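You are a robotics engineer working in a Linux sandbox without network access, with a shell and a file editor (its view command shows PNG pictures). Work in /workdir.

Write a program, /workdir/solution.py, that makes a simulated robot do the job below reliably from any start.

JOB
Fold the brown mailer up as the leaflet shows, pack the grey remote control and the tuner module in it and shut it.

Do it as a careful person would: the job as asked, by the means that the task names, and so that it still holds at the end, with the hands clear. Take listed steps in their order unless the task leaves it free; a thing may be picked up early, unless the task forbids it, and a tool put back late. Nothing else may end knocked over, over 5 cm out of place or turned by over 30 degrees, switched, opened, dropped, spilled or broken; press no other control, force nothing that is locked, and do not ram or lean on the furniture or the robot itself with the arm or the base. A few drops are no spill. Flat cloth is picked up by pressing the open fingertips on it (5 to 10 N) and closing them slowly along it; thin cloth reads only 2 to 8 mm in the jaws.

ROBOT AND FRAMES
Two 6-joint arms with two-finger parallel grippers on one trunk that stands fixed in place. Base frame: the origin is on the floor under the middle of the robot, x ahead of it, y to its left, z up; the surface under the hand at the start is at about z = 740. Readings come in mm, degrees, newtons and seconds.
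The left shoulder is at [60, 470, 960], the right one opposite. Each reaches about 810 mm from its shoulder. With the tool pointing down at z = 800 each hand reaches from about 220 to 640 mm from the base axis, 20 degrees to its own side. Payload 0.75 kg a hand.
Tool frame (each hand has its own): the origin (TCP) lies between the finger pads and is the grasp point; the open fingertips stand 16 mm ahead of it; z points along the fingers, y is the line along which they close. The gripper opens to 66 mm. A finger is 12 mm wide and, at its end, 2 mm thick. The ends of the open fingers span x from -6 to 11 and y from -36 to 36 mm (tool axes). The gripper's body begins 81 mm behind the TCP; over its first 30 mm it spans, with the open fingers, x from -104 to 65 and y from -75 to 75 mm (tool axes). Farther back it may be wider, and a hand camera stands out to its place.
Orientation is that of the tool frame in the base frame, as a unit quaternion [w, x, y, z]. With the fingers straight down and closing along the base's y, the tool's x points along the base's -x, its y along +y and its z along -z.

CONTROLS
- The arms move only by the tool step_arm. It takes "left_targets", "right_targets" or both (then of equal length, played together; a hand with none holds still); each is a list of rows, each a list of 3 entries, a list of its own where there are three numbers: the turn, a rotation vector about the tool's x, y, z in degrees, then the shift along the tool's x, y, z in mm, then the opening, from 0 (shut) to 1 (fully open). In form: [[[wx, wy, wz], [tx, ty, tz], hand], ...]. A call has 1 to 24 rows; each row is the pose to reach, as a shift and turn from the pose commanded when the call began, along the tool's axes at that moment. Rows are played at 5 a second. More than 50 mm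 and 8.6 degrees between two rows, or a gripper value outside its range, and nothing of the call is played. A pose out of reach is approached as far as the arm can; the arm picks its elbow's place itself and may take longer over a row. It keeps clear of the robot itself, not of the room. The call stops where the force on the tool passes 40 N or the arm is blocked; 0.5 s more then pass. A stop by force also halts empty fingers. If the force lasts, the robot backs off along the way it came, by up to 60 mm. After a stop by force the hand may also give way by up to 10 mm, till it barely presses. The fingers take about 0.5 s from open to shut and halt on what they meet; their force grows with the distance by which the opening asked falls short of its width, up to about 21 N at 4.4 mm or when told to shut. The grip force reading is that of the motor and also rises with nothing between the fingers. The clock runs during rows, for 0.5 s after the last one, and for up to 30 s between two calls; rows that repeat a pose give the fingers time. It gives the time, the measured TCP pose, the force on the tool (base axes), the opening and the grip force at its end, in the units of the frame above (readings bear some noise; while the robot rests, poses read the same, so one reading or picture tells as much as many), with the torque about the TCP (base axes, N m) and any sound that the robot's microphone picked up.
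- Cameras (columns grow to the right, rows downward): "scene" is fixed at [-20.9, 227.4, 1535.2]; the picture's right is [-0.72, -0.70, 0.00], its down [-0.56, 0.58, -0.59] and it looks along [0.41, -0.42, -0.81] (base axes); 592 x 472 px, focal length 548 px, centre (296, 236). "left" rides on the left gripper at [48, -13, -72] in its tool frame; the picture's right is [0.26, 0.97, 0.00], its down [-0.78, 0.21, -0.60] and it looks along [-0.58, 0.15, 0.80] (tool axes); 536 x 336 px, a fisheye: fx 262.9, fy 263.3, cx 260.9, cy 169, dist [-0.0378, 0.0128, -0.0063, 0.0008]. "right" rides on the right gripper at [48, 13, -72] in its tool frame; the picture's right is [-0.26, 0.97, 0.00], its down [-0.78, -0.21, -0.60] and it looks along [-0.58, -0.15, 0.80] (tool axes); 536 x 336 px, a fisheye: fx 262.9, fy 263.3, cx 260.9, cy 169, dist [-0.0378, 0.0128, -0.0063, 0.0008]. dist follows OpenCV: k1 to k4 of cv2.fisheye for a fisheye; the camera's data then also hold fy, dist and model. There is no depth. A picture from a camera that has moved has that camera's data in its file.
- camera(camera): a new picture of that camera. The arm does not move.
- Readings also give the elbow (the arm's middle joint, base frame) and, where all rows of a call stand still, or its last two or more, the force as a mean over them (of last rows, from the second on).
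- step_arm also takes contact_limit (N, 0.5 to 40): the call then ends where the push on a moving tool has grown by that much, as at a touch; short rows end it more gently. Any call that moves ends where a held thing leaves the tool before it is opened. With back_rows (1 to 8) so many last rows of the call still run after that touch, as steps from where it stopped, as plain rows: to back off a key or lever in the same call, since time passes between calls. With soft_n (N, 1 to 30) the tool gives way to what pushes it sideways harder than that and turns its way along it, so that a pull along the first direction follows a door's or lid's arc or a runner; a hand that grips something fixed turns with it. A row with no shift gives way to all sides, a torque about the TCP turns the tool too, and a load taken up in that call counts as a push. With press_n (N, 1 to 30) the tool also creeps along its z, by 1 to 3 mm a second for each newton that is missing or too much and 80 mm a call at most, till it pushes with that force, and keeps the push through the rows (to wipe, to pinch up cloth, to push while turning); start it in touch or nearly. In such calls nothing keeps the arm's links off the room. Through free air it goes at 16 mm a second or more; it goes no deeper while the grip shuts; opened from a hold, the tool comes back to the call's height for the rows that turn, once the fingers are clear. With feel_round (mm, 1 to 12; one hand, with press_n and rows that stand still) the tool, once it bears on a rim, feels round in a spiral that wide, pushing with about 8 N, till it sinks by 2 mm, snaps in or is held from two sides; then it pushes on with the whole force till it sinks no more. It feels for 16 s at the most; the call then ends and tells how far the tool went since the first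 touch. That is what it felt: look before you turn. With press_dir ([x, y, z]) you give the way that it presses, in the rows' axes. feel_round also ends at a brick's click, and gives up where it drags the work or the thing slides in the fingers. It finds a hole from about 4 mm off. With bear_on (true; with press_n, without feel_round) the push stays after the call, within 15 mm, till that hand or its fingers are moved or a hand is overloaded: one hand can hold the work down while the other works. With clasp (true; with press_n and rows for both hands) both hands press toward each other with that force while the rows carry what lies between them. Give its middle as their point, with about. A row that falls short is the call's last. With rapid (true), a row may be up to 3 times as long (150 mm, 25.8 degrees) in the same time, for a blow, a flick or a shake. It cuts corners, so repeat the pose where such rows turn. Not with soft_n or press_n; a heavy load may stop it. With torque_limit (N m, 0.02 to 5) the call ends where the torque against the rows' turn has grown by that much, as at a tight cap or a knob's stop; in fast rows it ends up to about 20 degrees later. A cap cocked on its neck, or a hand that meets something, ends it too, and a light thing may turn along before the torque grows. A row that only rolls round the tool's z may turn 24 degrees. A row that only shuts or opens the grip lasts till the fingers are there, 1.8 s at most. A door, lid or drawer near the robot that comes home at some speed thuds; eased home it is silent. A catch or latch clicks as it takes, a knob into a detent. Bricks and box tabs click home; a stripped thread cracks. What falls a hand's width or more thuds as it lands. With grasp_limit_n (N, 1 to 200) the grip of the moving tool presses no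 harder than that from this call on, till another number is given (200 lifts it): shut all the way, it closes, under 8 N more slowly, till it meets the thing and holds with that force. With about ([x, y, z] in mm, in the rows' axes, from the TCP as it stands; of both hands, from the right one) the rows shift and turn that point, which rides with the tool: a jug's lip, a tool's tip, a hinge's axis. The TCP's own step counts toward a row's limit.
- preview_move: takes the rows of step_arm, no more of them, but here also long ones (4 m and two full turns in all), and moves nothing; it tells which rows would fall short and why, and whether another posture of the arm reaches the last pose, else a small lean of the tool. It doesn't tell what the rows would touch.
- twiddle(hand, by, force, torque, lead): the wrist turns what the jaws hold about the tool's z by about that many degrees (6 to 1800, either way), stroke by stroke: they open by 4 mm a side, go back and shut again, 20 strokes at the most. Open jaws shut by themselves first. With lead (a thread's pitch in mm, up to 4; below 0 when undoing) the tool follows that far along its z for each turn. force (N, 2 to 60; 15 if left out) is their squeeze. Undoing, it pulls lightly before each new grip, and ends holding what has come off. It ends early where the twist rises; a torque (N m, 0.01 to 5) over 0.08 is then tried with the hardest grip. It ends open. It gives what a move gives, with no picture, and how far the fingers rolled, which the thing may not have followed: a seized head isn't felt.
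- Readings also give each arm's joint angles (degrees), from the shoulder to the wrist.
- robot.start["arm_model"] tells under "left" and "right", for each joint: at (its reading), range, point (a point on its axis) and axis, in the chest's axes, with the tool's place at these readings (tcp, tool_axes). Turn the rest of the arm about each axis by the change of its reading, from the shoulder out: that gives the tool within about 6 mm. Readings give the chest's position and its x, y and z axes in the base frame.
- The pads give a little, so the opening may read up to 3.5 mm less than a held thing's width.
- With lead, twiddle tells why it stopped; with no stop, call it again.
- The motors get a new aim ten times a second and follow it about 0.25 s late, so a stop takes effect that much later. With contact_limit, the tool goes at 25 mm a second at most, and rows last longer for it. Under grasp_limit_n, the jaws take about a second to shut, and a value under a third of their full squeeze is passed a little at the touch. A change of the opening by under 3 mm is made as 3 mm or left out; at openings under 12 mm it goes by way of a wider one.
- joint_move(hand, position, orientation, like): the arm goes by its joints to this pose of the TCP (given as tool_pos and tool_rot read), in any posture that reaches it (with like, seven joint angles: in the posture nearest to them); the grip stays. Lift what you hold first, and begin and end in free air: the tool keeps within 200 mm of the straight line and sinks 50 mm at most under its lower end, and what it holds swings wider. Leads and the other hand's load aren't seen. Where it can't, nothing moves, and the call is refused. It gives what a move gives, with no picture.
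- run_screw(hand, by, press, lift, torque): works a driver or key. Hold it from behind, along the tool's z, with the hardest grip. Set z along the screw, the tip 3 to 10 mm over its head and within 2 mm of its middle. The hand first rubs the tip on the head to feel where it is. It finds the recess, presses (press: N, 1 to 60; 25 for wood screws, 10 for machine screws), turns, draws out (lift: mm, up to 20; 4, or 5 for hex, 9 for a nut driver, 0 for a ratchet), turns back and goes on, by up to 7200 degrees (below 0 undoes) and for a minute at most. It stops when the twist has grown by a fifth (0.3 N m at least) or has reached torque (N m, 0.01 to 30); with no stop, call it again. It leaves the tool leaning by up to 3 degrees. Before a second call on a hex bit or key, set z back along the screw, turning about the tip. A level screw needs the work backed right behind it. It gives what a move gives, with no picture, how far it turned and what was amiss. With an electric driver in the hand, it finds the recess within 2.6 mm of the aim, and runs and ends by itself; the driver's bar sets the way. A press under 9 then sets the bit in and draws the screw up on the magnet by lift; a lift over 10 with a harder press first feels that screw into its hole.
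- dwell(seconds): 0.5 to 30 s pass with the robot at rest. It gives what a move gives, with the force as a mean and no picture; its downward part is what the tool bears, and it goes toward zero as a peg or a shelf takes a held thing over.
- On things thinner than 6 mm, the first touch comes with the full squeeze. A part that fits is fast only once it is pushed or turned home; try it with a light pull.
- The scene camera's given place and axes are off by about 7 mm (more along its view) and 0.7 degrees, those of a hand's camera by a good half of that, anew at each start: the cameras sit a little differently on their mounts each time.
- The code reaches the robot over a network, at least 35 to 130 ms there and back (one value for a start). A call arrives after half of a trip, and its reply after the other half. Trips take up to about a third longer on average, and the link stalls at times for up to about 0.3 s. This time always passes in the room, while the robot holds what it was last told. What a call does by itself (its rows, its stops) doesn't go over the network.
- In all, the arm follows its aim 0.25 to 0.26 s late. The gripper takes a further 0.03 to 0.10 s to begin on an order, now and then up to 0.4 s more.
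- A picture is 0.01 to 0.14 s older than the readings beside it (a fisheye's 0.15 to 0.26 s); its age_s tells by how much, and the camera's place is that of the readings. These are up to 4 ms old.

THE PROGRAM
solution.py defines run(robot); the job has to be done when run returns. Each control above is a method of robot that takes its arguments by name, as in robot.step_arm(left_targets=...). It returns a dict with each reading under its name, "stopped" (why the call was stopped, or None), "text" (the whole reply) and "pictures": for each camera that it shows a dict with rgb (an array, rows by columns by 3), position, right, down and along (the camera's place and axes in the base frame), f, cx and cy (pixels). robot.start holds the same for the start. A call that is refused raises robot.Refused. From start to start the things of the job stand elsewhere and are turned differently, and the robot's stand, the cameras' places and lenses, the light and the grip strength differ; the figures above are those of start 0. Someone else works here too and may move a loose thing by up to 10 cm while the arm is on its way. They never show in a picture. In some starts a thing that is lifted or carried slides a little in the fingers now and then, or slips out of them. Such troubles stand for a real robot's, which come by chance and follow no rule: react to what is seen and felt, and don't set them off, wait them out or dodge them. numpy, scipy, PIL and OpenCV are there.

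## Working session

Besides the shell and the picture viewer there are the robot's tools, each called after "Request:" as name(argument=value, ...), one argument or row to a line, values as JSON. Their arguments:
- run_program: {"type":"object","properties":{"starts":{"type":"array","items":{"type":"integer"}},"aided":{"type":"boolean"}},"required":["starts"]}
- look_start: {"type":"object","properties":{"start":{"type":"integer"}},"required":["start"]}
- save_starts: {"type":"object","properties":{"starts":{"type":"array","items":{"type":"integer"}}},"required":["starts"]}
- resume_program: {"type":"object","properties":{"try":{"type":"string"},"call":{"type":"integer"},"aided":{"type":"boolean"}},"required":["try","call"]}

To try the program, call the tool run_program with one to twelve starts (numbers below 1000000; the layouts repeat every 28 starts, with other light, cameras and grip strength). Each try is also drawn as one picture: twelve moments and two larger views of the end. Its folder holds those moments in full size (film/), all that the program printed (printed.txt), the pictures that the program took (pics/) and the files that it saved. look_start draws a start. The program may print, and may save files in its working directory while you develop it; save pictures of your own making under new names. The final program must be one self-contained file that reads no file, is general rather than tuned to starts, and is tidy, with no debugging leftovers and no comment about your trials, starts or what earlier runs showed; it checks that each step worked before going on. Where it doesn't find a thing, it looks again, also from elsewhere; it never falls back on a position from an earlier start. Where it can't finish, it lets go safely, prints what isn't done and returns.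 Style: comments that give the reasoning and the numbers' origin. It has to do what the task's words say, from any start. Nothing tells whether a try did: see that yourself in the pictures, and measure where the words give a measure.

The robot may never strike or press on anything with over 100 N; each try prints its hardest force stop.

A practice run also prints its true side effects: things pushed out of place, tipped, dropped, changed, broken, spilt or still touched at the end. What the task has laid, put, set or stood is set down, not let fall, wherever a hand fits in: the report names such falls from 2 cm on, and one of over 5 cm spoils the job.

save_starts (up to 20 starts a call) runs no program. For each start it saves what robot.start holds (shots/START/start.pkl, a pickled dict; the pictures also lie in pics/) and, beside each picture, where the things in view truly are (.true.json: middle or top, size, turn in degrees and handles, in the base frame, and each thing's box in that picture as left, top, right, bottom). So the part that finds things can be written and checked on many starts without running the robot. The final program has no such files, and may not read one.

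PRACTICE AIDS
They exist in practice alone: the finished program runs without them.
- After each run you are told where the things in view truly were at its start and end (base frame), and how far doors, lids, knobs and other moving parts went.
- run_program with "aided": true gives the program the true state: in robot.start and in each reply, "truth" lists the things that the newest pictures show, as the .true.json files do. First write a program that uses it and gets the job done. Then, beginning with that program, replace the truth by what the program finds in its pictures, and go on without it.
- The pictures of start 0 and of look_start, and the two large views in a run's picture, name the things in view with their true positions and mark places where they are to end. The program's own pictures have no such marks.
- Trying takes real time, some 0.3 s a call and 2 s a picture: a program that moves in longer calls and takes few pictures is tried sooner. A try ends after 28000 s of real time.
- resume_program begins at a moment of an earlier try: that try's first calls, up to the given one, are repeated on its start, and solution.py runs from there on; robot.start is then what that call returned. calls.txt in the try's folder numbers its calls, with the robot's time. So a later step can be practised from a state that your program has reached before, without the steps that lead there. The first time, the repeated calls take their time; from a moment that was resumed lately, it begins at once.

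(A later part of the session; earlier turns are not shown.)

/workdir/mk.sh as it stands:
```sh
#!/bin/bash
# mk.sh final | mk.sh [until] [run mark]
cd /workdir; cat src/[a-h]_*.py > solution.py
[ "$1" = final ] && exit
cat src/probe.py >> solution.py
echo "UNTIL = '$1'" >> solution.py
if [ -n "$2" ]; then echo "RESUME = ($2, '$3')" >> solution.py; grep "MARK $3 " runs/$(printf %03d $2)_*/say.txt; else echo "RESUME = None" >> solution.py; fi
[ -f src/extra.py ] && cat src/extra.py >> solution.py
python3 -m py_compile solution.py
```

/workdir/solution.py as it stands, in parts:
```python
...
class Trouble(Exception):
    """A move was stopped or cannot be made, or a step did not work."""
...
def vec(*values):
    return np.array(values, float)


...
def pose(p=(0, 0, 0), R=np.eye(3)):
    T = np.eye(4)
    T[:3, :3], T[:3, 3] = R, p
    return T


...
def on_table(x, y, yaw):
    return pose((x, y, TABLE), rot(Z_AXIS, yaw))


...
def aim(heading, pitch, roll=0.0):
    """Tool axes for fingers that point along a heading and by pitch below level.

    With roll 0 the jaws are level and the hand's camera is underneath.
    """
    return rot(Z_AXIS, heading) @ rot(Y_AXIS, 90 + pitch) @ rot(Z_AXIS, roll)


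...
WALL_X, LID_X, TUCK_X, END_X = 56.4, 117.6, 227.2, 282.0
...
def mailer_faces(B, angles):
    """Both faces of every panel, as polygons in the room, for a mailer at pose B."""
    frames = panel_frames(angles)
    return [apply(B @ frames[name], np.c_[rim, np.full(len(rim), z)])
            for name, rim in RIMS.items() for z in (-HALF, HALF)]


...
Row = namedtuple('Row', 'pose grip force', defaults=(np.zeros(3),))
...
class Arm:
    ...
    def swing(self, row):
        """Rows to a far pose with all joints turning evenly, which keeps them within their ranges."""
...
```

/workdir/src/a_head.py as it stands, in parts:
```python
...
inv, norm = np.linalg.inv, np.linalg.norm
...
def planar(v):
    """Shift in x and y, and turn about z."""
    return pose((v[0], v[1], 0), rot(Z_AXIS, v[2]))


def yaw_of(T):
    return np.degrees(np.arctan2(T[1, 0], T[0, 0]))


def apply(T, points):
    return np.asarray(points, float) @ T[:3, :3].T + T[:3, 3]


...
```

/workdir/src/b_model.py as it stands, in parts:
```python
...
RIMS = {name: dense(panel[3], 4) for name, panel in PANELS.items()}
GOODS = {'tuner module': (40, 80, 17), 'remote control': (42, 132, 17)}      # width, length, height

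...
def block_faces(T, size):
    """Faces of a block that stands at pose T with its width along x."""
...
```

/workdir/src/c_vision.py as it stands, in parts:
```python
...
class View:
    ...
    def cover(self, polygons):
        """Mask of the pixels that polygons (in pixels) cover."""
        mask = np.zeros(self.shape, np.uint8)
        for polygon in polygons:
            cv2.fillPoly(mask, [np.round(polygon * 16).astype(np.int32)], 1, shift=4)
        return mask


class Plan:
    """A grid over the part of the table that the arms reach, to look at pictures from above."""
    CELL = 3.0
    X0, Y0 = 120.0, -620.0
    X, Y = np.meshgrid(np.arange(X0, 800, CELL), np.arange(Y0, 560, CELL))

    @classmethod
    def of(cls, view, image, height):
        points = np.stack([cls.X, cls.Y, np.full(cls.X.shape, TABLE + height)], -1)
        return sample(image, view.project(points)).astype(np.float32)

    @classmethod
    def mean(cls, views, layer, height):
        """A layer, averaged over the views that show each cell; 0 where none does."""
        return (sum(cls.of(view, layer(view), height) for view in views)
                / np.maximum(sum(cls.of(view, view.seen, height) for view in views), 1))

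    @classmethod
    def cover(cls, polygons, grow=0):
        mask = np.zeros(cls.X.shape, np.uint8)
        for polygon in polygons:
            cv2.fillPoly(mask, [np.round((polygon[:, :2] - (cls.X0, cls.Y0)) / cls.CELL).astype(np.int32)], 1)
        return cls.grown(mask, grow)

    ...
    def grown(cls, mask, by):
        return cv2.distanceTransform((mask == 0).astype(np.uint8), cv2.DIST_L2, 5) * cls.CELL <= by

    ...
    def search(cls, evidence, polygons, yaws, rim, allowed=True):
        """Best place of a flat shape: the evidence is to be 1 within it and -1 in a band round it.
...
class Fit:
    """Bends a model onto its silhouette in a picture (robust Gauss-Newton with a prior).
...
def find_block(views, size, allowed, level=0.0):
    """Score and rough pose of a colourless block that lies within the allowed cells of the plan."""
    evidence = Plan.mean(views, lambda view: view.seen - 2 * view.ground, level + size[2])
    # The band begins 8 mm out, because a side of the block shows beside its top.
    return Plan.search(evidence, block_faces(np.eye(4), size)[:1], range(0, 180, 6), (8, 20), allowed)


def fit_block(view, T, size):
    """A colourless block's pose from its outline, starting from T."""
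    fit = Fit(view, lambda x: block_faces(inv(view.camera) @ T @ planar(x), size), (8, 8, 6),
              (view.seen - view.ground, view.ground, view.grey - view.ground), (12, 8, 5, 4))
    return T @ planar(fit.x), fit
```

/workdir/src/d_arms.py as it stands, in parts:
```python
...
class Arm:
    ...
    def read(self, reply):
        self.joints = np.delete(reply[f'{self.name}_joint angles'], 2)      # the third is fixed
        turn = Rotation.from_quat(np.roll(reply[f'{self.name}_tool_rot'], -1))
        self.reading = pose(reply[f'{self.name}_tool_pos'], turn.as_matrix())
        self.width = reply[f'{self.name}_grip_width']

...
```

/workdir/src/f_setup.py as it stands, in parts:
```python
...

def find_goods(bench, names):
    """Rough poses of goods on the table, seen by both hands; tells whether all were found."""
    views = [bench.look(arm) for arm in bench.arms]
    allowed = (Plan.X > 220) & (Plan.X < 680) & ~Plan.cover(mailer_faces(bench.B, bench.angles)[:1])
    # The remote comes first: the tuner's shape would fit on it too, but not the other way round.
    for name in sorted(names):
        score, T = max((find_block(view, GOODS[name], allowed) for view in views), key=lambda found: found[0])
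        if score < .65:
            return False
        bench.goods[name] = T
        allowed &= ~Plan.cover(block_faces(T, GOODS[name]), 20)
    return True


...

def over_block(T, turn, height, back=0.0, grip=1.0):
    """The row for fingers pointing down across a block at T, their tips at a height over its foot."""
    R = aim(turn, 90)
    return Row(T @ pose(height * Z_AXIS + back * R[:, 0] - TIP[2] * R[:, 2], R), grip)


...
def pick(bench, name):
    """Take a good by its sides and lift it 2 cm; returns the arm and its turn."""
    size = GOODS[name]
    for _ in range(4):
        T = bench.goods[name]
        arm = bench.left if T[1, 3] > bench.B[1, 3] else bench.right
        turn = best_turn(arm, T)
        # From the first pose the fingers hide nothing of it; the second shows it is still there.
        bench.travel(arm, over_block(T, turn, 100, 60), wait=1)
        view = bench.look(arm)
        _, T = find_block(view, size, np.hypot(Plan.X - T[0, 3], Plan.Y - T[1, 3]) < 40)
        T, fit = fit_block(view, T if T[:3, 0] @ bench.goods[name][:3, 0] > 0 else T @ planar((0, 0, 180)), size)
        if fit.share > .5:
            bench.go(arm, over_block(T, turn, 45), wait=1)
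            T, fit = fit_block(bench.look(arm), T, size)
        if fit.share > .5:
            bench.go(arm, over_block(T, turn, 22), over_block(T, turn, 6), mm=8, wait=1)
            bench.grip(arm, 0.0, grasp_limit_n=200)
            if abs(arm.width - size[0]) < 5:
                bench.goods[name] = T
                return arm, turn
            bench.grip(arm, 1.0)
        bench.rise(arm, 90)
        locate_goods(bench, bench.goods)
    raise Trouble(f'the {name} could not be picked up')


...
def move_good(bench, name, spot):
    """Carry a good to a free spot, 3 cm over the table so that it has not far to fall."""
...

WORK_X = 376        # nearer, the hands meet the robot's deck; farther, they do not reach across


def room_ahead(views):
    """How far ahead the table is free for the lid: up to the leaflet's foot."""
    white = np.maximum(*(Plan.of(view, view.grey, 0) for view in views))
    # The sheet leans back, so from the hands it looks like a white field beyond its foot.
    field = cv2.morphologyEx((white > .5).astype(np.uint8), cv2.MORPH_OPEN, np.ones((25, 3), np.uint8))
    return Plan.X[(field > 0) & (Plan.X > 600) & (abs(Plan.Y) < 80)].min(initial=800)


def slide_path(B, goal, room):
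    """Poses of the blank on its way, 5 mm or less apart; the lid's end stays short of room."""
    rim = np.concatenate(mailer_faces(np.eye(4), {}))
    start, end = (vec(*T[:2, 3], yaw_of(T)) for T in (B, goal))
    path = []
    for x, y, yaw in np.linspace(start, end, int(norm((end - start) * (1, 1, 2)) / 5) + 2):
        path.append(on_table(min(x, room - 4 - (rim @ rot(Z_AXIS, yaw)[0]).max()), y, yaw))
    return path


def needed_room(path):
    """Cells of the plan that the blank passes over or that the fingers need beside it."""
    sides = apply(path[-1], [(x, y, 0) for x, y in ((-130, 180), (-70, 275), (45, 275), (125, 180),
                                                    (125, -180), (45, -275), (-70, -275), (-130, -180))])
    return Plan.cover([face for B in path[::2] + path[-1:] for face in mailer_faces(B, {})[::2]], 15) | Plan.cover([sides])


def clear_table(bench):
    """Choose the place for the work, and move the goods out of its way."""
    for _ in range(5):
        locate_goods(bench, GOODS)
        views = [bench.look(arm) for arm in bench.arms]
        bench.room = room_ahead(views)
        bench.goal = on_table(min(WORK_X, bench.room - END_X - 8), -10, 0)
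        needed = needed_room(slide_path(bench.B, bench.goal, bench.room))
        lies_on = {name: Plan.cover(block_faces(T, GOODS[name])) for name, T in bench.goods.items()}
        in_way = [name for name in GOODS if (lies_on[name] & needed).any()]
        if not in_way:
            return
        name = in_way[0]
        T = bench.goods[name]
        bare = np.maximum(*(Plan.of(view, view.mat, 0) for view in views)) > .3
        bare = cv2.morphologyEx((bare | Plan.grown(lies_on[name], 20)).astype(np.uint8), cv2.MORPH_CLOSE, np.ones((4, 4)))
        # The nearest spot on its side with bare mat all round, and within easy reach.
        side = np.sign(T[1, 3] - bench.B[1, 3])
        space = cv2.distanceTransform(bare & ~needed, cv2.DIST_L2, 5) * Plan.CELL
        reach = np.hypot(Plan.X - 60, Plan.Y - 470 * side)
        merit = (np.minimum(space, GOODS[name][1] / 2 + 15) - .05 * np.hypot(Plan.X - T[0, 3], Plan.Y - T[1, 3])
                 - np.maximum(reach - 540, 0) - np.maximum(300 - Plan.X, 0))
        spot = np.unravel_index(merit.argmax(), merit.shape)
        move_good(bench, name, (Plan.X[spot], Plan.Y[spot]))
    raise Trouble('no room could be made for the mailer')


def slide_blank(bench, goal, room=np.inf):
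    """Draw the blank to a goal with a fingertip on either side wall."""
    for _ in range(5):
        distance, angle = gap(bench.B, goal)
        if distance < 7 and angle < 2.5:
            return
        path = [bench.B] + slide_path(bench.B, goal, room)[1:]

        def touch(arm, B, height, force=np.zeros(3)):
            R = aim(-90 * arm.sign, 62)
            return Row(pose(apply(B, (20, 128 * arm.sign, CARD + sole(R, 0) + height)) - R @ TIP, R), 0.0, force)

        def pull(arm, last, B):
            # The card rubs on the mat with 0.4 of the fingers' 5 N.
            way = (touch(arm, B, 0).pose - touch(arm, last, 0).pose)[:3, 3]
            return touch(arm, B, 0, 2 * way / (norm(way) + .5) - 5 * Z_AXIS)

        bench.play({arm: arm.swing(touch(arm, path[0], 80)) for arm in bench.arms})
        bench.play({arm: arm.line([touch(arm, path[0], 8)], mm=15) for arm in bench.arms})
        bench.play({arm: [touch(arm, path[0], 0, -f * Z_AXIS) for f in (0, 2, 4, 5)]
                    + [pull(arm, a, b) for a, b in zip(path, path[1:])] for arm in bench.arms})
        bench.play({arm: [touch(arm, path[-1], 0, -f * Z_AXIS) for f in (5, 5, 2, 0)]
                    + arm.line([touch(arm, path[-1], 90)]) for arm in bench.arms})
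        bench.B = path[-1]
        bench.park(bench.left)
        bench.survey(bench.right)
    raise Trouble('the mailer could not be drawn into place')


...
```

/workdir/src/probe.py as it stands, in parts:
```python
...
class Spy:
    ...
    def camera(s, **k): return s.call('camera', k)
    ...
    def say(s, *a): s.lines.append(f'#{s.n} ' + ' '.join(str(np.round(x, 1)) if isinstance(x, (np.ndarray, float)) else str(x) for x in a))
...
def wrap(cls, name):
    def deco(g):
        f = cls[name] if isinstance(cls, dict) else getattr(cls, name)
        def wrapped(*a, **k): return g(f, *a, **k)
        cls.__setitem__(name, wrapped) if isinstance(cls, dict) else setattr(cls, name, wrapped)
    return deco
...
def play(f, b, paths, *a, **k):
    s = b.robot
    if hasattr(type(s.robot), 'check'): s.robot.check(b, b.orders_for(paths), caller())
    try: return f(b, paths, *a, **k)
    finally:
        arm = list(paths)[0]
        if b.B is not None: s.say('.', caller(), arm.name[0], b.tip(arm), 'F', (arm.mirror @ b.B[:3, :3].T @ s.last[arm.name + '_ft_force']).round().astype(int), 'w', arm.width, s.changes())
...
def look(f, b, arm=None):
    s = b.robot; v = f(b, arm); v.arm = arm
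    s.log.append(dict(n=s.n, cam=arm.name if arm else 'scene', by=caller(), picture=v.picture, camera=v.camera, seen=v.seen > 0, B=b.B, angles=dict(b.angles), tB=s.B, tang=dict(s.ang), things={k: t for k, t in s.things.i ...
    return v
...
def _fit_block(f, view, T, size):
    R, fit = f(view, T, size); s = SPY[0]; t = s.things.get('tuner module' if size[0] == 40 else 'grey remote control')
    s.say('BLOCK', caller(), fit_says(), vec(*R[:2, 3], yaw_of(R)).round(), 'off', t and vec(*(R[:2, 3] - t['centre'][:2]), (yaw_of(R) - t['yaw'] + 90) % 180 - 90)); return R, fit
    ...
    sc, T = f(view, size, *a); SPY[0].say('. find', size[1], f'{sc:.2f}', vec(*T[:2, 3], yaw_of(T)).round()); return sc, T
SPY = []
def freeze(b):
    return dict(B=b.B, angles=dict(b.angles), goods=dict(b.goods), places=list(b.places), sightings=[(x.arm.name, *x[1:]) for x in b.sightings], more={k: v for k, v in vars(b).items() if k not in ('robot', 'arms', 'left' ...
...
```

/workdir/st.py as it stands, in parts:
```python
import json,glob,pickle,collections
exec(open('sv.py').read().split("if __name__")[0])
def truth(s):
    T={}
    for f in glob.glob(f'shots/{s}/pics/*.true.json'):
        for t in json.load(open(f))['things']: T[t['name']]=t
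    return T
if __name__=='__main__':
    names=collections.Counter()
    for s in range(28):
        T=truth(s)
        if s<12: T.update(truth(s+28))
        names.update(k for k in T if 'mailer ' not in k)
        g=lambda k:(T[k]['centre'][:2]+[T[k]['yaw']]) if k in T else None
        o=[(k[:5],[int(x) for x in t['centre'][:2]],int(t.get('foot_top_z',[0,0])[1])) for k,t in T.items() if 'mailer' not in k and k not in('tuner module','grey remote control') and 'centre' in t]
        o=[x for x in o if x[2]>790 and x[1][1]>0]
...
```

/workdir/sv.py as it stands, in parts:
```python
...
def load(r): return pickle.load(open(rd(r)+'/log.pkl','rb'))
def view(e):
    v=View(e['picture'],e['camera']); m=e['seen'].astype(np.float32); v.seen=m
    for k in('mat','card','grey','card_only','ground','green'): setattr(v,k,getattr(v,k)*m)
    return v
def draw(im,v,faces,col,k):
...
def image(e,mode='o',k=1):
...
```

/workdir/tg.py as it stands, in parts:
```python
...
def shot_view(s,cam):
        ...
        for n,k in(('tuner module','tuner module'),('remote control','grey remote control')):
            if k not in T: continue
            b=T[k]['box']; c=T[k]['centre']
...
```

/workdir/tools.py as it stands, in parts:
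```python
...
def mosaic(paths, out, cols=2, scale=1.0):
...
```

View /workdir/v/a.png

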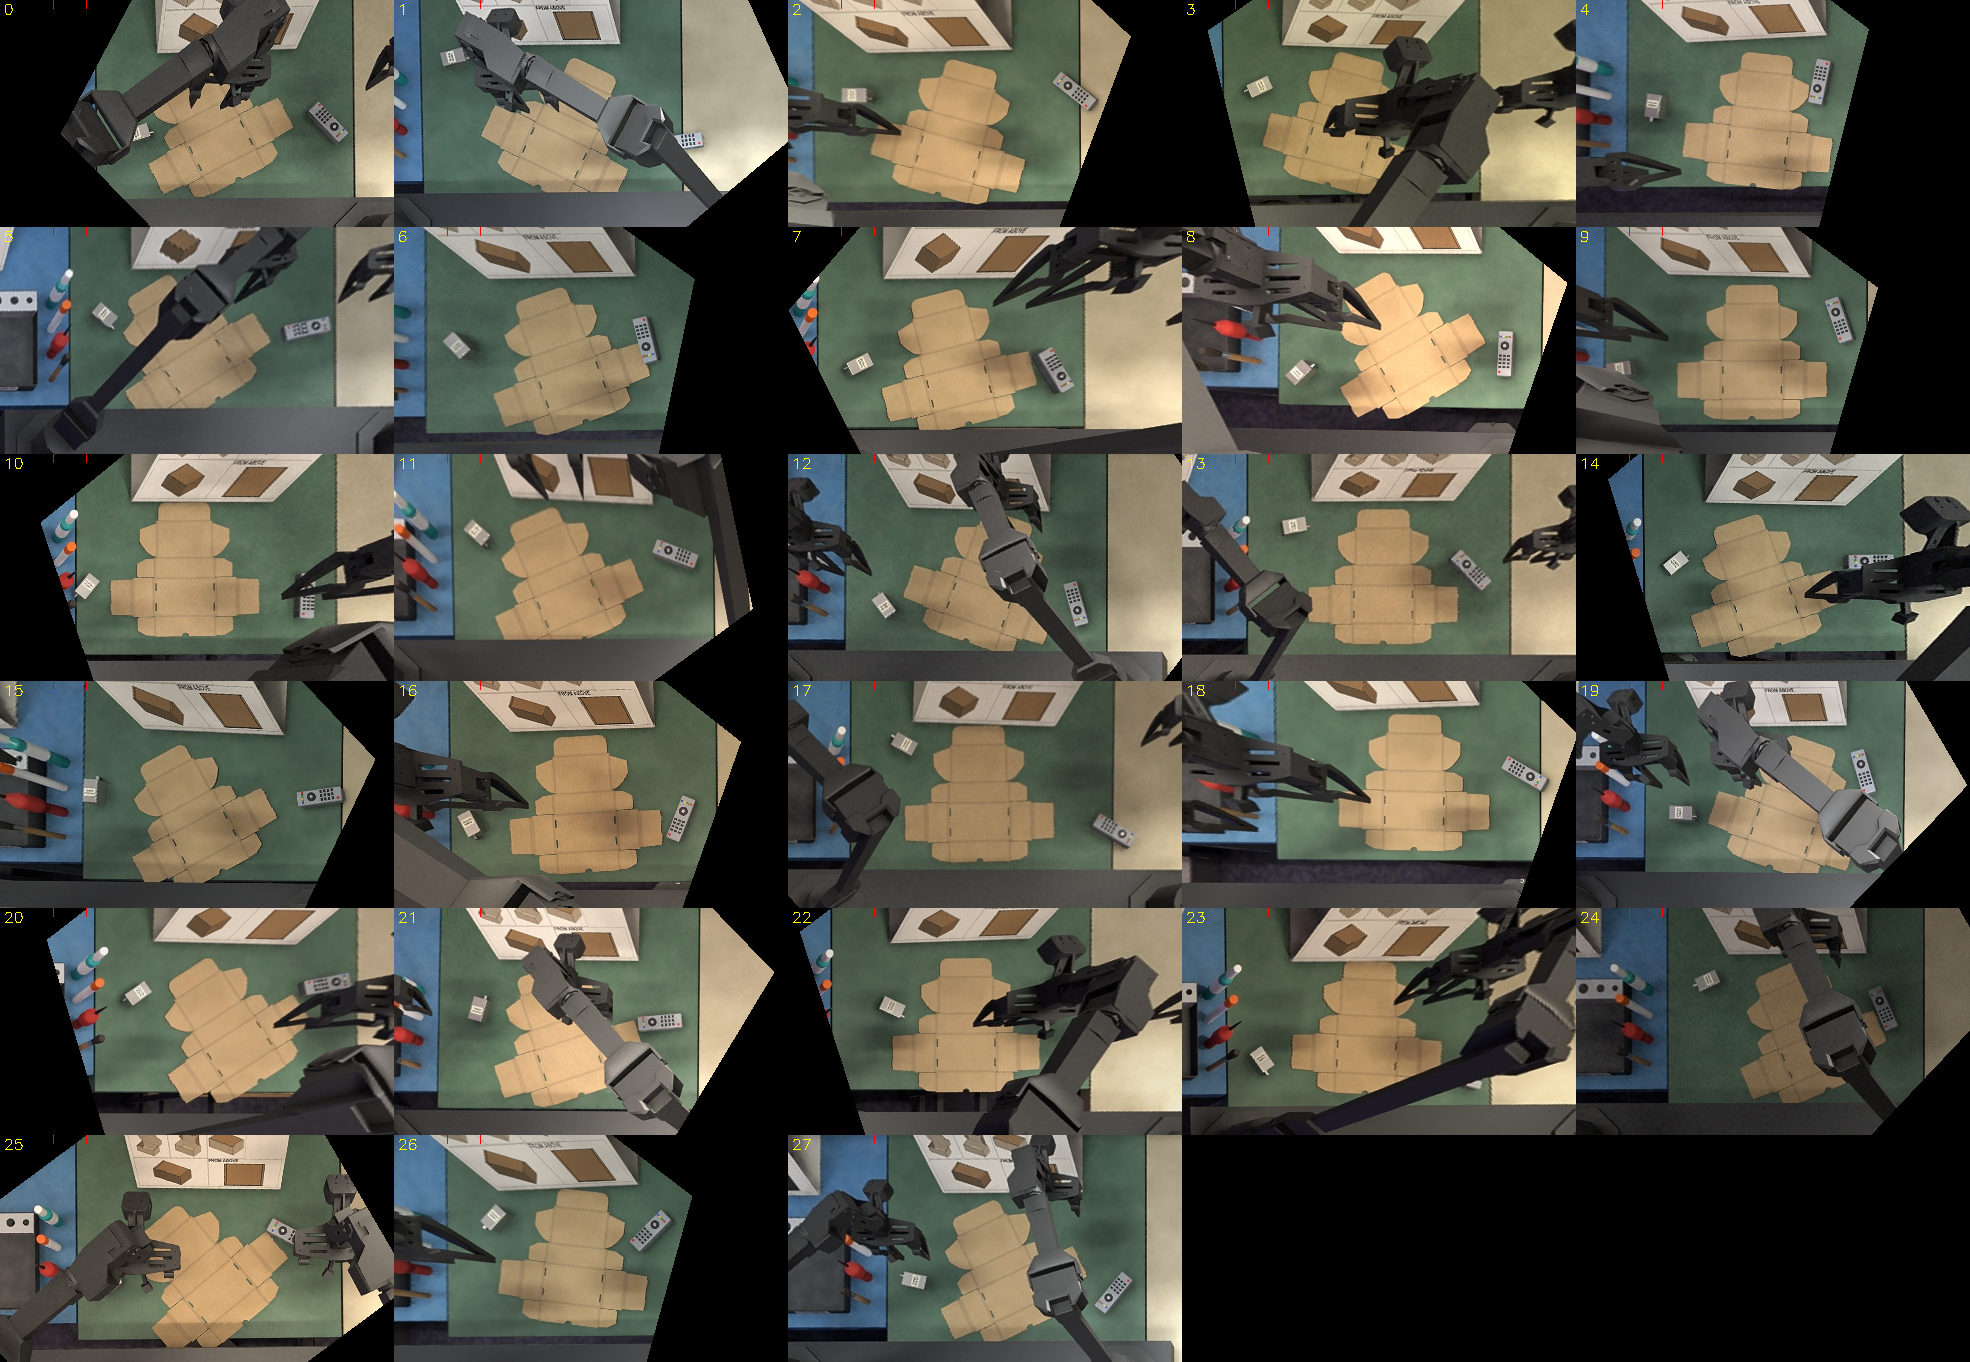

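```bash
cd /workdir && sed -i "s/if k not in T: continue/if 'box' not in T.get(k,{}): continue/" tg.py && python3 tg.py
```

```text
0lt:0.78 0rr:0.83 0st:0.55 0sr:0.90 1rr:0.86 1st:0.65 1sr:0.49 2lt:0.79 2st:0.69 2sr:0.88 3lt:0.73 3st:0.83 4lt:0.83 4rr:0.62 4st:0.83 4sr:0.90 5lt:0.92 5rr:0.66 5st:0.81 5sr:0.88 6lt:0.82 6rr:0.76 6st:0.91 6sr:0.91 7lt:0.78 7rr:0.83 7st:0.85 7sr:0.87 8lt:0.84 8rr:0.82 8st:0.82 8sr:0.88 9lt:0.79 9st:0.52 9sr:0.93 10rt:0.72 10rr:0.87 10st:0.79 10sr:0.72 11st:0.90 11sr:0.92 12lr:0.53 12st:0.85 12sr:0.83 13rr:0.86 13st:0.87 13sr:0.91 14rr:0.69 14st:0.77 14sr:0.50 15rt:0.76 15st:0.78 15sr:0.91 16lt:0.82 16rr:0.73 16st:0.77 16sr:0.82 17st:0.85 17sr:0.93 18lt:0.71 18sr:0.88 19lt:0.75 19rt:0.90 19rr:0.78 19st:0.88 19sr:0.71 20lt:0.76 20rr:0.86 20st:0.89 20sr:0.60 21lt:0.87 21rr:0.77 21st:0.85 21sr:0.87 22lt:0.83 22rt:0.69 22rr:0.86 22st:0.81 23lt:0.81 23rr:0.77 23st:0.83 23sr:0.44 24rt:0.57 24rr:0.84 24st:0.83 24sr:0.85 25lt:0.76 25rr:0.82 25st:0.45 25sr:0.60 26lt:0.87 26rr:0.80 26st:0.83 26sr:0.90 27lt:0.87 27st:0.83 27sr:0.85 28lt:0.81 28st:0.92 28sr:0.88 29rr:0.86 29st:0.80 29sr:0.41 30lt:0.67 30st:0.77 30sr:0.84 31lt:0.79 31st:0.72 31sr:0.85 32lt:0.84 32rr:0.71 32st:0.84 32sr:0.43 33lt:0.91 33rr:0.69 33st:0.85 33sr:0.43 34rr:0.77 34st:0.85 34sr:0.93 35rt:0.78 35rr:0.82 35st:0.82 35sr:0.50 36lt:0.82 36st:0.41 36sr:0.94 37lt:0.81 37st:0.77 37sr:0.66 38lt:0.67 38rt:0.50 38rr:0.61 38st:0.38 38sr:0.83 39lt:0.80 39st:0.88 39sr:0.52 
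```

View /workdir/v/a.png

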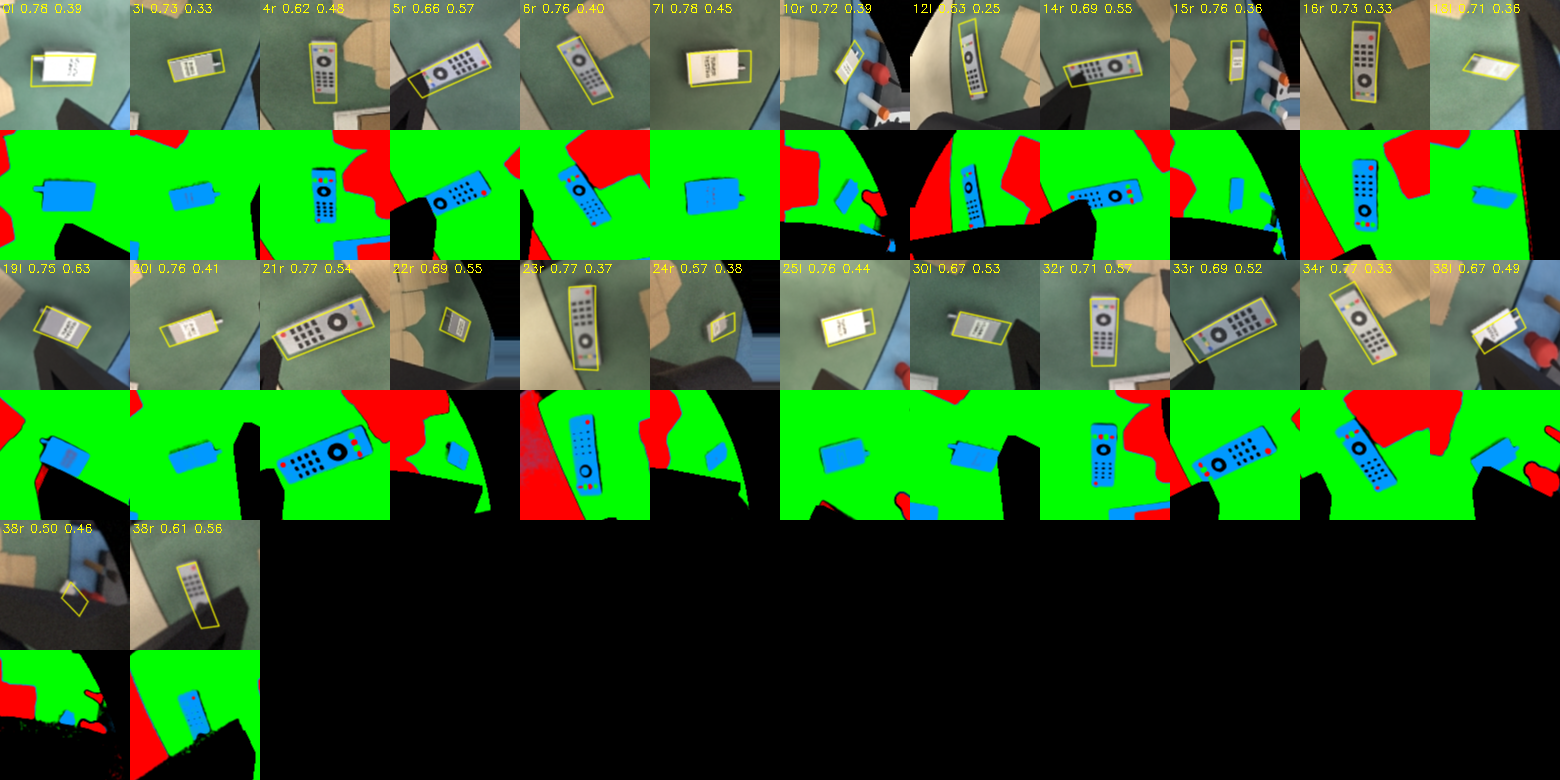

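```bash
cd /workdir && python3 - <<'E'
s=open('src/c_vision.py').read()
old=s[s.index("def fit_block("):]
new='''def fit_block(view, T, size):
    """A colourless block's pose from its outline, starting from T."""
    faces = block_faces(np.eye(4), size)

    def model(x):
        # Blur lets the ground's colour eat into the block, so it may look a little smaller.
        return [apply(inv(view.camera) @ T @ planar(x), face * (1 + x[3] / size[0], 1 + x[4] / size[1], 1)) for face in faces]

    fit = Fit(view, model, (8, 8, 6, 2, 3), (view.seen - view.ground, view.ground, -view.ground), (12, 8, 5, 4))
    return T @ planar(fit.x), fit
'''
s=s.replace(old,new); open('src/c_vision.py','w').write(s)
s=open('src/b_model.py').read()
s=s.replace("GOODS = {'tuner module': (40, 80, 17), 'remote control': (42, 132, 17)}      # width, length, height",
"# Width, length and height; the tuner's plug, 12 mm long, is left out.\nGOODS = {'tuner module': (40, 68, 17), 'remote control': (42, 132, 17)}")
open('src/b_model.py','w').write(s)
E
python3 - <<'E'
from st import *
L={e['n']:e for e in load('77_25')}; ims=[]
for n,name,k in((33,'tuner module','tuner module'),(35,'tuner module','tuner module'),(26,'remote control','grey remote control'),(44,'remote control','grey remote control')):
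    e=L[n]; v=view(e); t=e['things'][k]; c=t['centre']
    sc,P=find_block([v],GOODS[name],np.hypot(Plan.X-c[0],Plan.Y-c[1])<60); P,f=fit_block(v,P,GOODS[name])
    print(n,round(sc,2),f.count,round(f.share,2),f.x,P[:2,3]-c[:2],yaw_of(P)-t['yaw'])
    im=image(e,'p',1); draw(im,v,block_faces(P,GOODS[name]),(0,0,255),1); ims.append(im)
mosaic(ims,'v/a.png',2,1)
for r,ns in(('77_8',(25,26,28,29,31,32)),('77_25',(25,26,28,29)),('77_25',(43,44,46,47))):
    L={e['n']:e for e in load(r)}; V=[view(L[n]) for n in ns]; allowed=(Plan.X>200)&(Plan.X<720)
    for name in sorted(GOODS):
        for k in range(2):
            sc,P=find_block(V,GOODS[name],allowed if k==0 else al); print(r,name,round(sc,2),P[:2,3],round(yaw_of(P)))
            if k==0: al=allowed&~Plan.cover(block_faces(P,GOODS[name]),20)
        allowed=al
E
```

```text
33 0.84 155 0.88 [-0.4 -4.7 -2.7 -0.2 -7.1] [-1.6 -5. ] -0.728158167236991
35 0.86 159 0.9 [ 1.2 -1.9 -1.9  0.1 -2.7] [-1.9 -4.9] 0.11232429389782794
26 0.85 254 0.94 [-4.1 -1.5  2.  -5.4 -4.9] [-6.7  0.3] -0.03750620805493554
44 0.85 255 0.93 [-4.  -1.6  2.  -5.4 -5. ] [-6.8  0.4] -0.043909968256144793
77_8 remote control 0.8 [ 396. -410.] 84
77_8 remote control 0.62 [693.  28.] 0
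77_8 tuner module 0.72 [339. 187.] 48
77_8 tuner module 0.68 [ 714. -314.] 90
77_25 remote control 0.79 [ 489. -305.] 156
77_25 remote control 0.64 [645.  85.] 174
77_25 tuner module 0.78 [357. 223.] 36
77_25 tuner module 0.56 [216. 358.] 6
77_25 remote control 0.78 [ 489. -305.] 156
77_25 remote control 0.64 [645.  82.] 174
77_25 tuner module 0.75 [351. 316.] 6
77_25 tuner module 0.54 [642.  58.] 0
```

```bash
cd /workdir && cat > tg2.py <<'E'
from tg import *
def fb(views,size,allowed,rim,dark,h):
    ev=Plan.mean(views,lambda v:v.grey+dark*(v.seen-v.ground-v.grey)-v.ground,h)
    return Plan.search(ev,block_faces(np.eye(4),size)[:1],range(0,180,12),rim,allowed)
sets=[]
for r,ns in(('77_8',(25,26,28,29,31,32)),('77_25',(25,26,28,29))):
    L={e['n']:e for e in load(r)}; sets.append(([view(L[n]) for n in ns],L[ns[-1]]['things']))
for s in (0,4,5,6,7,8,16,19,20,21,22,23,25,26,32,33): sets.append(([shot_view(s,'left')],truth(s))); sets.append(([shot_view(s,'right')],truth(s)))
for rim,dark,h in(((8,20),1,17),((8,40),1,12),((8,40),.5,12),((6,50),.5,12)):
    print(rim,dark,h); tp={n:[] for n in GOODS}; fp={n:[] for n in GOODS}
    for V,T in sets:
        near={n:np.hypot(Plan.X-T[k]['centre'][0],Plan.Y-T[k]['centre'][1])<100 for n,k in(('tuner module','tuner module'),('remote control','grey remote control'))}
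        far=~(near['tuner module']|near['remote control'])&(Plan.X>220)&(Plan.X<700)
        for n in GOODS:
            if len(V)>1 or (V[0].camera[1,3]>-100)==(n[0]=='t'): tp[n].append(fb(V,GOODS[n],near[n],rim,dark,h)[0])
            fp[n].append(fb(V,GOODS[n],far,rim,dark,h)[0])
    for n in GOODS: print(' ',n[0],'true',(100*np.array(tp[n])).astype(int),'false',(100*np.array(fp[n][:2])).astype(int),np.sort((100*np.array(fp[n][2:])).astype(int))[-6:])
E
python3 tg2.py
```

```text
(8, 20) 1 17
  t true [71 77 87 91 29 95 90 89 22 93 91 79 88 93 93 91 86 94 93 94] false [57 54] [74 75 75 75 76 77]
  r true [79 79 83 65 74 81 72 75 86 75 83 76 81 79 70 69] false [61 63] [72 72 73 73 73 74]
(8, 40) 1 12
  t true [79 82 86 94 30 97 90 91 23 94 93 81 87 95 95 92 87 95 95 94] false [58 61] [78 78 79 79 79 80]
  r true [82 80 85 67 75 83 72 74 83 76 88 78 79 80 72 70] false [64 65] [72 73 73 74 74 75]
(8, 40) 0.5 12
  t true [76 80 85 93 27 97 90 90 23 94 92 80 86 95 95 92 87 95 95 94] false [59 63] [78 78 79 79 79 80]
  r true [79 77 81 64 73 79 69 72 78 72 83 76 77 77 70 68] false [64 64] [72 73 73 74 74 75]
(6, 50) 0.5 12
  t true [75 79 84 93 26 97 90 90 24 93 92 80 84 95 94 90 87 93 95 91] false [64 65] [79 80 80 80 80 80]
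  r true [78 78 81 64 73 79 68 72 77 72 84 74 76 76 69 68] false [65 66] [72 73 73 74 74 75]
```

```bash
cd /workdir && python3 - <<'E'
from tg import *
ims=[]
for r,ns in(('77_8',(25,26,28,29,31,32)),('77_25',(25,26,28,29))):
    L={e['n']:e for e in load(r)}; V=[view(L[n]) for n in ns]
    g=Plan.mean(V,lambda v:v.green,0); m=Plan.mean(V,lambda v:v.mat,0); c=Plan.mean(V,lambda v:v.card,0); n=Plan.mean(V,lambda v:v.seen-v.ground,0); k=sum(Plan.of(v,v.seen,0) for v in V)
    T=lambda a:np.ascontiguousarray(a.transpose(1,0,2)[::-1,::-1])
    ims+=[T((np.dstack([m-g+n,g+n,c+n])*255).clip(0,255).astype(np.uint8)),T((np.dstack([k]*3)*60).clip(0,255).astype(np.uint8))]
mosaic(ims,'v/a.png',2,1.5)
E
```

```text
(no output)
```

View /workdir/v/a.png

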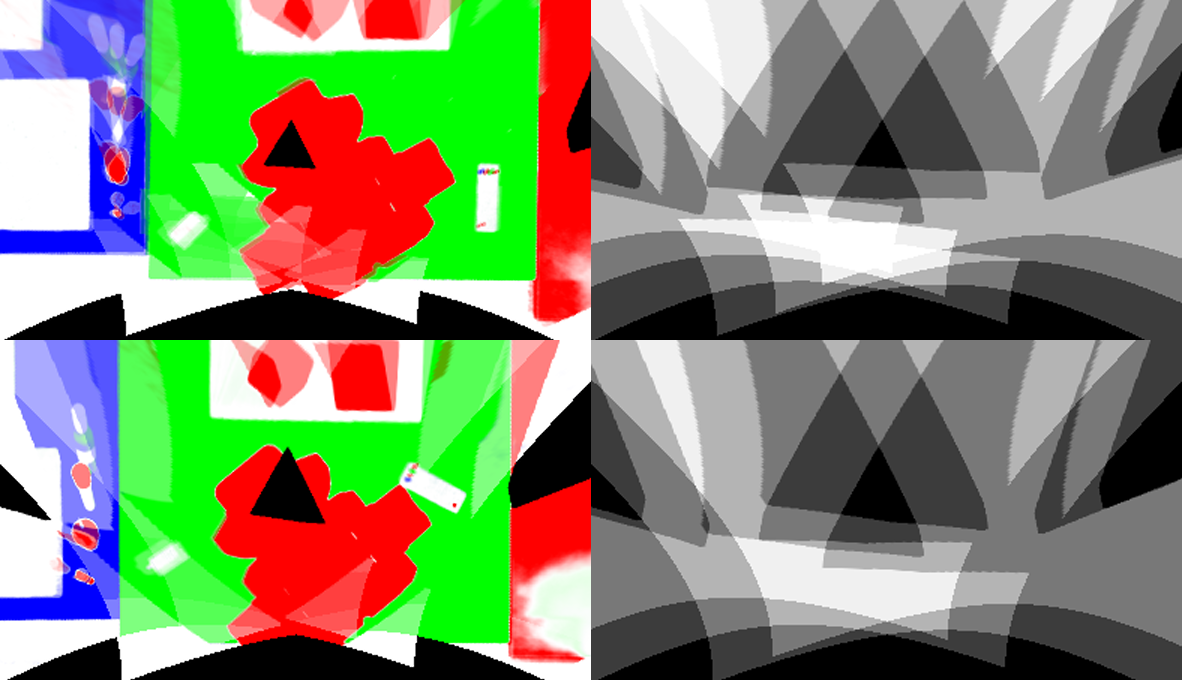

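```bash
cd /workdir && python3 - <<'E'
from tg import *
L={e['n']:e for e in load('77_8')}
for n in (25,26,31):
    p=L[n]['picture']; g=cv2.GaussianBlur(p['rgb'].astype(np.float32),(0,0),.8).max(-1)
    print(n,p['f'],p['cx'],p['cy'],'corner',g[5:20,510:530].mean().round(1),g[5:20,510:530].max().round(1),'finger',np.percentile(g[~L[n]['seen']],[10,50,90]).round())
    for y in (3,60,120,169,220,280,332): print(y,np.flatnonzero(g[y]>9)[[0,-1]],end='; ')
    print()
E
```

```text
25 262.9 260.9 169.0 corner 0.9 3.2 finger [ 17.  28. 114.]
3 [ 29 491]; 60 [  0 522]; 120 [  0 535]; 169 [  0 535]; 220 [  0 535]; 280 [  0 522]; 332 [ 29 493]; 
26 262.9 260.9 169.0 corner 0.5 1.5 finger [ 24.  39. 167.]
3 [ 29 492]; 60 [  0 524]; 120 [  0 535]; 169 [  0 535]; 220 [  0 535]; 280 [  0 522]; 332 [ 29 493]; 
31 262.9 260.9 169.0 corner 1.0 3.3 finger [ 16.  25. 102.]
3 [ 29 491]; 60 [  0 522]; 120 [  0 535]; 169 [  0 535]; 220 [  0 535]; 280 [  0 522]; 332 [ 29 492]; 
```

```bash
cd /workdir && sed -i "s/m=e\['seen'\].astype(np.float32); v.seen=m/m=e['seen'].astype(np.float32)*v.seen; v.seen=m/" sv.py && python3 - <<'E'
s=open('src/c_vision.py').read()
s=s.replace('''    @classmethod
    def search(''','''    @classmethod
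    def filled(cls, mask, by):
        """The mask without its holes and notches of up to that radius."""
        return ~cls.grown(~cls.grown(mask, by), by)

    @classmethod
    def search(''')
open('src/c_vision.py','w').write(s)

s=open('src/f_setup.py').read()
a=s.index("def find_goods("); b=s.index("def over_block(")
s=s[:a]+'''def scan_table(bench, shift=0):
    """Views from three places of either hand, so that together they see past the fingers."""
    views = []
    for x, y in ((380, 440), (270, 190), (330, 330)):
        bench.play({arm: arm.swing(Row(pose((x + shift, (y - shift) * arm.sign, 1000), aim(-10 * arm.sign, 90)), 1.0))
                    for arm in bench.arms})
        views += [bench.look(arm) for arm in bench.arms]
    return views


def map_table(bench, views):
    """Note where the work mat is free, and where goods may lie: on the mats or the bare table right of them."""
    blank = Plan.cover(mailer_faces(bench.B, {})[::2], 12)
    bench.mat = Plan.filled((Plan.mean(views, lambda view: view.green, 0) > .5) | blank, 40)
    across = Plan.Y[(bench.mat & (abs(Plan.X - 450) < 150)).mean(1) > .2, 0]
    bench.left_edge = across.max()
    # Ahead of the robot the mat ends at the leaflet's foot.
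    ahead = ~bench.mat & (Plan.X > 500)
    bench.room = np.median([Plan.X[0, row].min(initial=800) for row in ahead[abs(Plan.Y[:, 0]) < 90]])
    bench.area = Plan.grown(bench.mat, 25) & (Plan.X < bench.room + 10 * (abs(Plan.Y) > 300) - 15)
    bench.area |= (Plan.Y < across.min()) & (abs(Plan.X - 450) < 230)


def locate_goods(bench, names, views=None):
    """Find goods on the table, roughly."""
    for shift in (0, 45, -30):
        views = views or scan_table(bench, shift)
        allowed = bench.area & ~Plan.cover(mailer_faces(bench.B, bench.angles)[:1])
        # The remote comes first: the tuner's shape would fit on it too, but not the other way round.
        for name in sorted(names):
            score, T = find_block(views, GOODS[name], allowed)
            if score < .6:
                break
            bench.goods[name] = T
            allowed &= ~Plan.cover(block_faces(T, GOODS[name]), 20)
        else:
            return
        views = None
    raise Trouble(f'the {name} was not found')


'''+s[b:]
s=s.replace("_, T = find_block(view, size,","_, T = find_block([view], size,")
a=s.index("def room_ahead("); b=s.index("def slide_path(")
s=s[:a]+s[b:]
a=s.index("def clear_table("); b=s.index("def slide_blank(")
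s=s[:a]+'''def free_spot(bench, name, needed):
    """The nearest place for a good on its own side: clear of the work, of the mat's edges, and easy to reach."""
    T, length = bench.goods[name], GOODS[name][1]
    free = bench.mat & ~needed & ~Plan.cover([face for other, P in bench.goods.items() if other != name
                                              for face in block_faces(P, GOODS[other])], 30)
    # Beyond the right edge is only bare table; beyond the left one stand a neighbour's things.
    free |= bench.area & ~needed & (Plan.Y < bench.B[1, 3] - 200) & (Plan.X > 260)
    space = cv2.distanceTransform(free.astype(np.uint8), cv2.DIST_L2, 5) * Plan.CELL
    reach = np.hypot(Plan.X - 60, Plan.Y - 470 * np.sign(T[1, 3] - bench.B[1, 3]))
    merit = (np.minimum(space, length / 2 + 22) - .05 * np.hypot(Plan.X - T[0, 3], Plan.Y - T[1, 3])
             - np.maximum(reach - 570, 0) - np.maximum(310 - Plan.X, 0))
    spot = np.unravel_index(merit.argmax(), merit.shape)
    return Plan.X[spot], Plan.Y[spot]


def clear_table(bench):
    """Choose the place for the work, and move the goods out of its way."""
    views = scan_table(bench)
    map_table(bench, views)
    bench.goal = on_table(min(WORK_X, bench.room - END_X - 8), WORK_Y, 0)
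    for _ in range(5):
        locate_goods(bench, GOODS, views)
        needed = needed_room(slide_path(bench.B, bench.goal, bench.room))
        in_way = [name for name, T in bench.goods.items() if (Plan.cover(block_faces(T, GOODS[name])) & needed).any()]
        if not in_way:
            return
        for name in in_way:
            move_good(bench, name, free_spot(bench, name, needed))
        views = None
    raise Trouble('no room could be made for the mailer')


'''+s[b:]
s=s.replace("WORK_X = 376        # nearer, the hands meet the robot's deck; farther, they do not reach across",
"# Nearer, the hands meet the robot's deck; farther or to a side, they do not reach across the mailer.\nWORK_X, WORK_Y = 376, -10")
open('src/f_setup.py','w').write(s)
s=open('src/h_pack.py').read()
s=s.replace("find_block(view, GOODS","find_block([view], GOODS")
open('src/h_pack.py','w').write(s)
s=open('src/probe.py').read()
s=s.replace("t = s.things.get('tuner module' if size[0] == 40","t = s.things.get('tuner module' if size[0] == 40")
s=s.replace("SPY = []\n","@wrap(globals(), 'map_table')\ndef _map_table(f, b, v): f(b, v); b.robot.say('MAP room', b.room, 'edge', b.left_edge)\n@wrap(globals(), 'free_spot')\ndef _free_spot(f, b, *a): r = f(b, *a); b.robot.say('SPOT', a[0], vec(*r)); return r\nSPY = []\n")
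open('src/probe.py','w').write(s)
E
./mk.sh final; cat > tm.py <<'E'
from tg import *
exec(open('solution.py').read())
class Bn: pass
def show(b,needed,spots=()):
    T=lambda a:np.ascontiguousarray(a.transpose(1,0,2)[::-1,::-1])
    im=np.dstack([b.area*90,b.mat*120,needed*200]).astype(np.uint8)
    for n,P in b.goods.items(): im[Plan.cover(block_faces(P,GOODS[n]))]=255
    for x,y in spots: im[np.hypot(Plan.X-x,Plan.Y-y)<10]=(0,255,255)
    return T(im)
if __name__=='__main__':
  ims=[]
  for r,ns in(('77_8',(25,26,28,29,31,32)),('77_25',(25,26,28,29))):
    L={e['n']:e for e in load(r)}; V=[view(L[n]) for n in ns]; b=Bn(); b.B=L[ns[0]]['B']; b.goods={}; b.angles={}
    map_table(b,V); locate_goods(b,GOODS,V); b.goal=on_table(min(WORK_X,b.room-END_X-8),WORK_Y,0); needed=needed_room(slide_path(b.B,b.goal,b.room))
    sp=[free_spot(b,n,needed) for n in GOODS]; print(b.room,b.left_edge,sp); ims.append(show(b,needed,sp))
  mosaic(ims,'v/a.png',2,1.5)
E
python3 tm.py
```

```text
693.0 265.0 [(np.float64(546.0), np.float64(205.0)), (np.float64(378.0), np.float64(-437.0))]
639.0 322.0 [(np.float64(465.0), np.float64(268.0)), (np.float64(549.0), np.float64(-344.0))]
```

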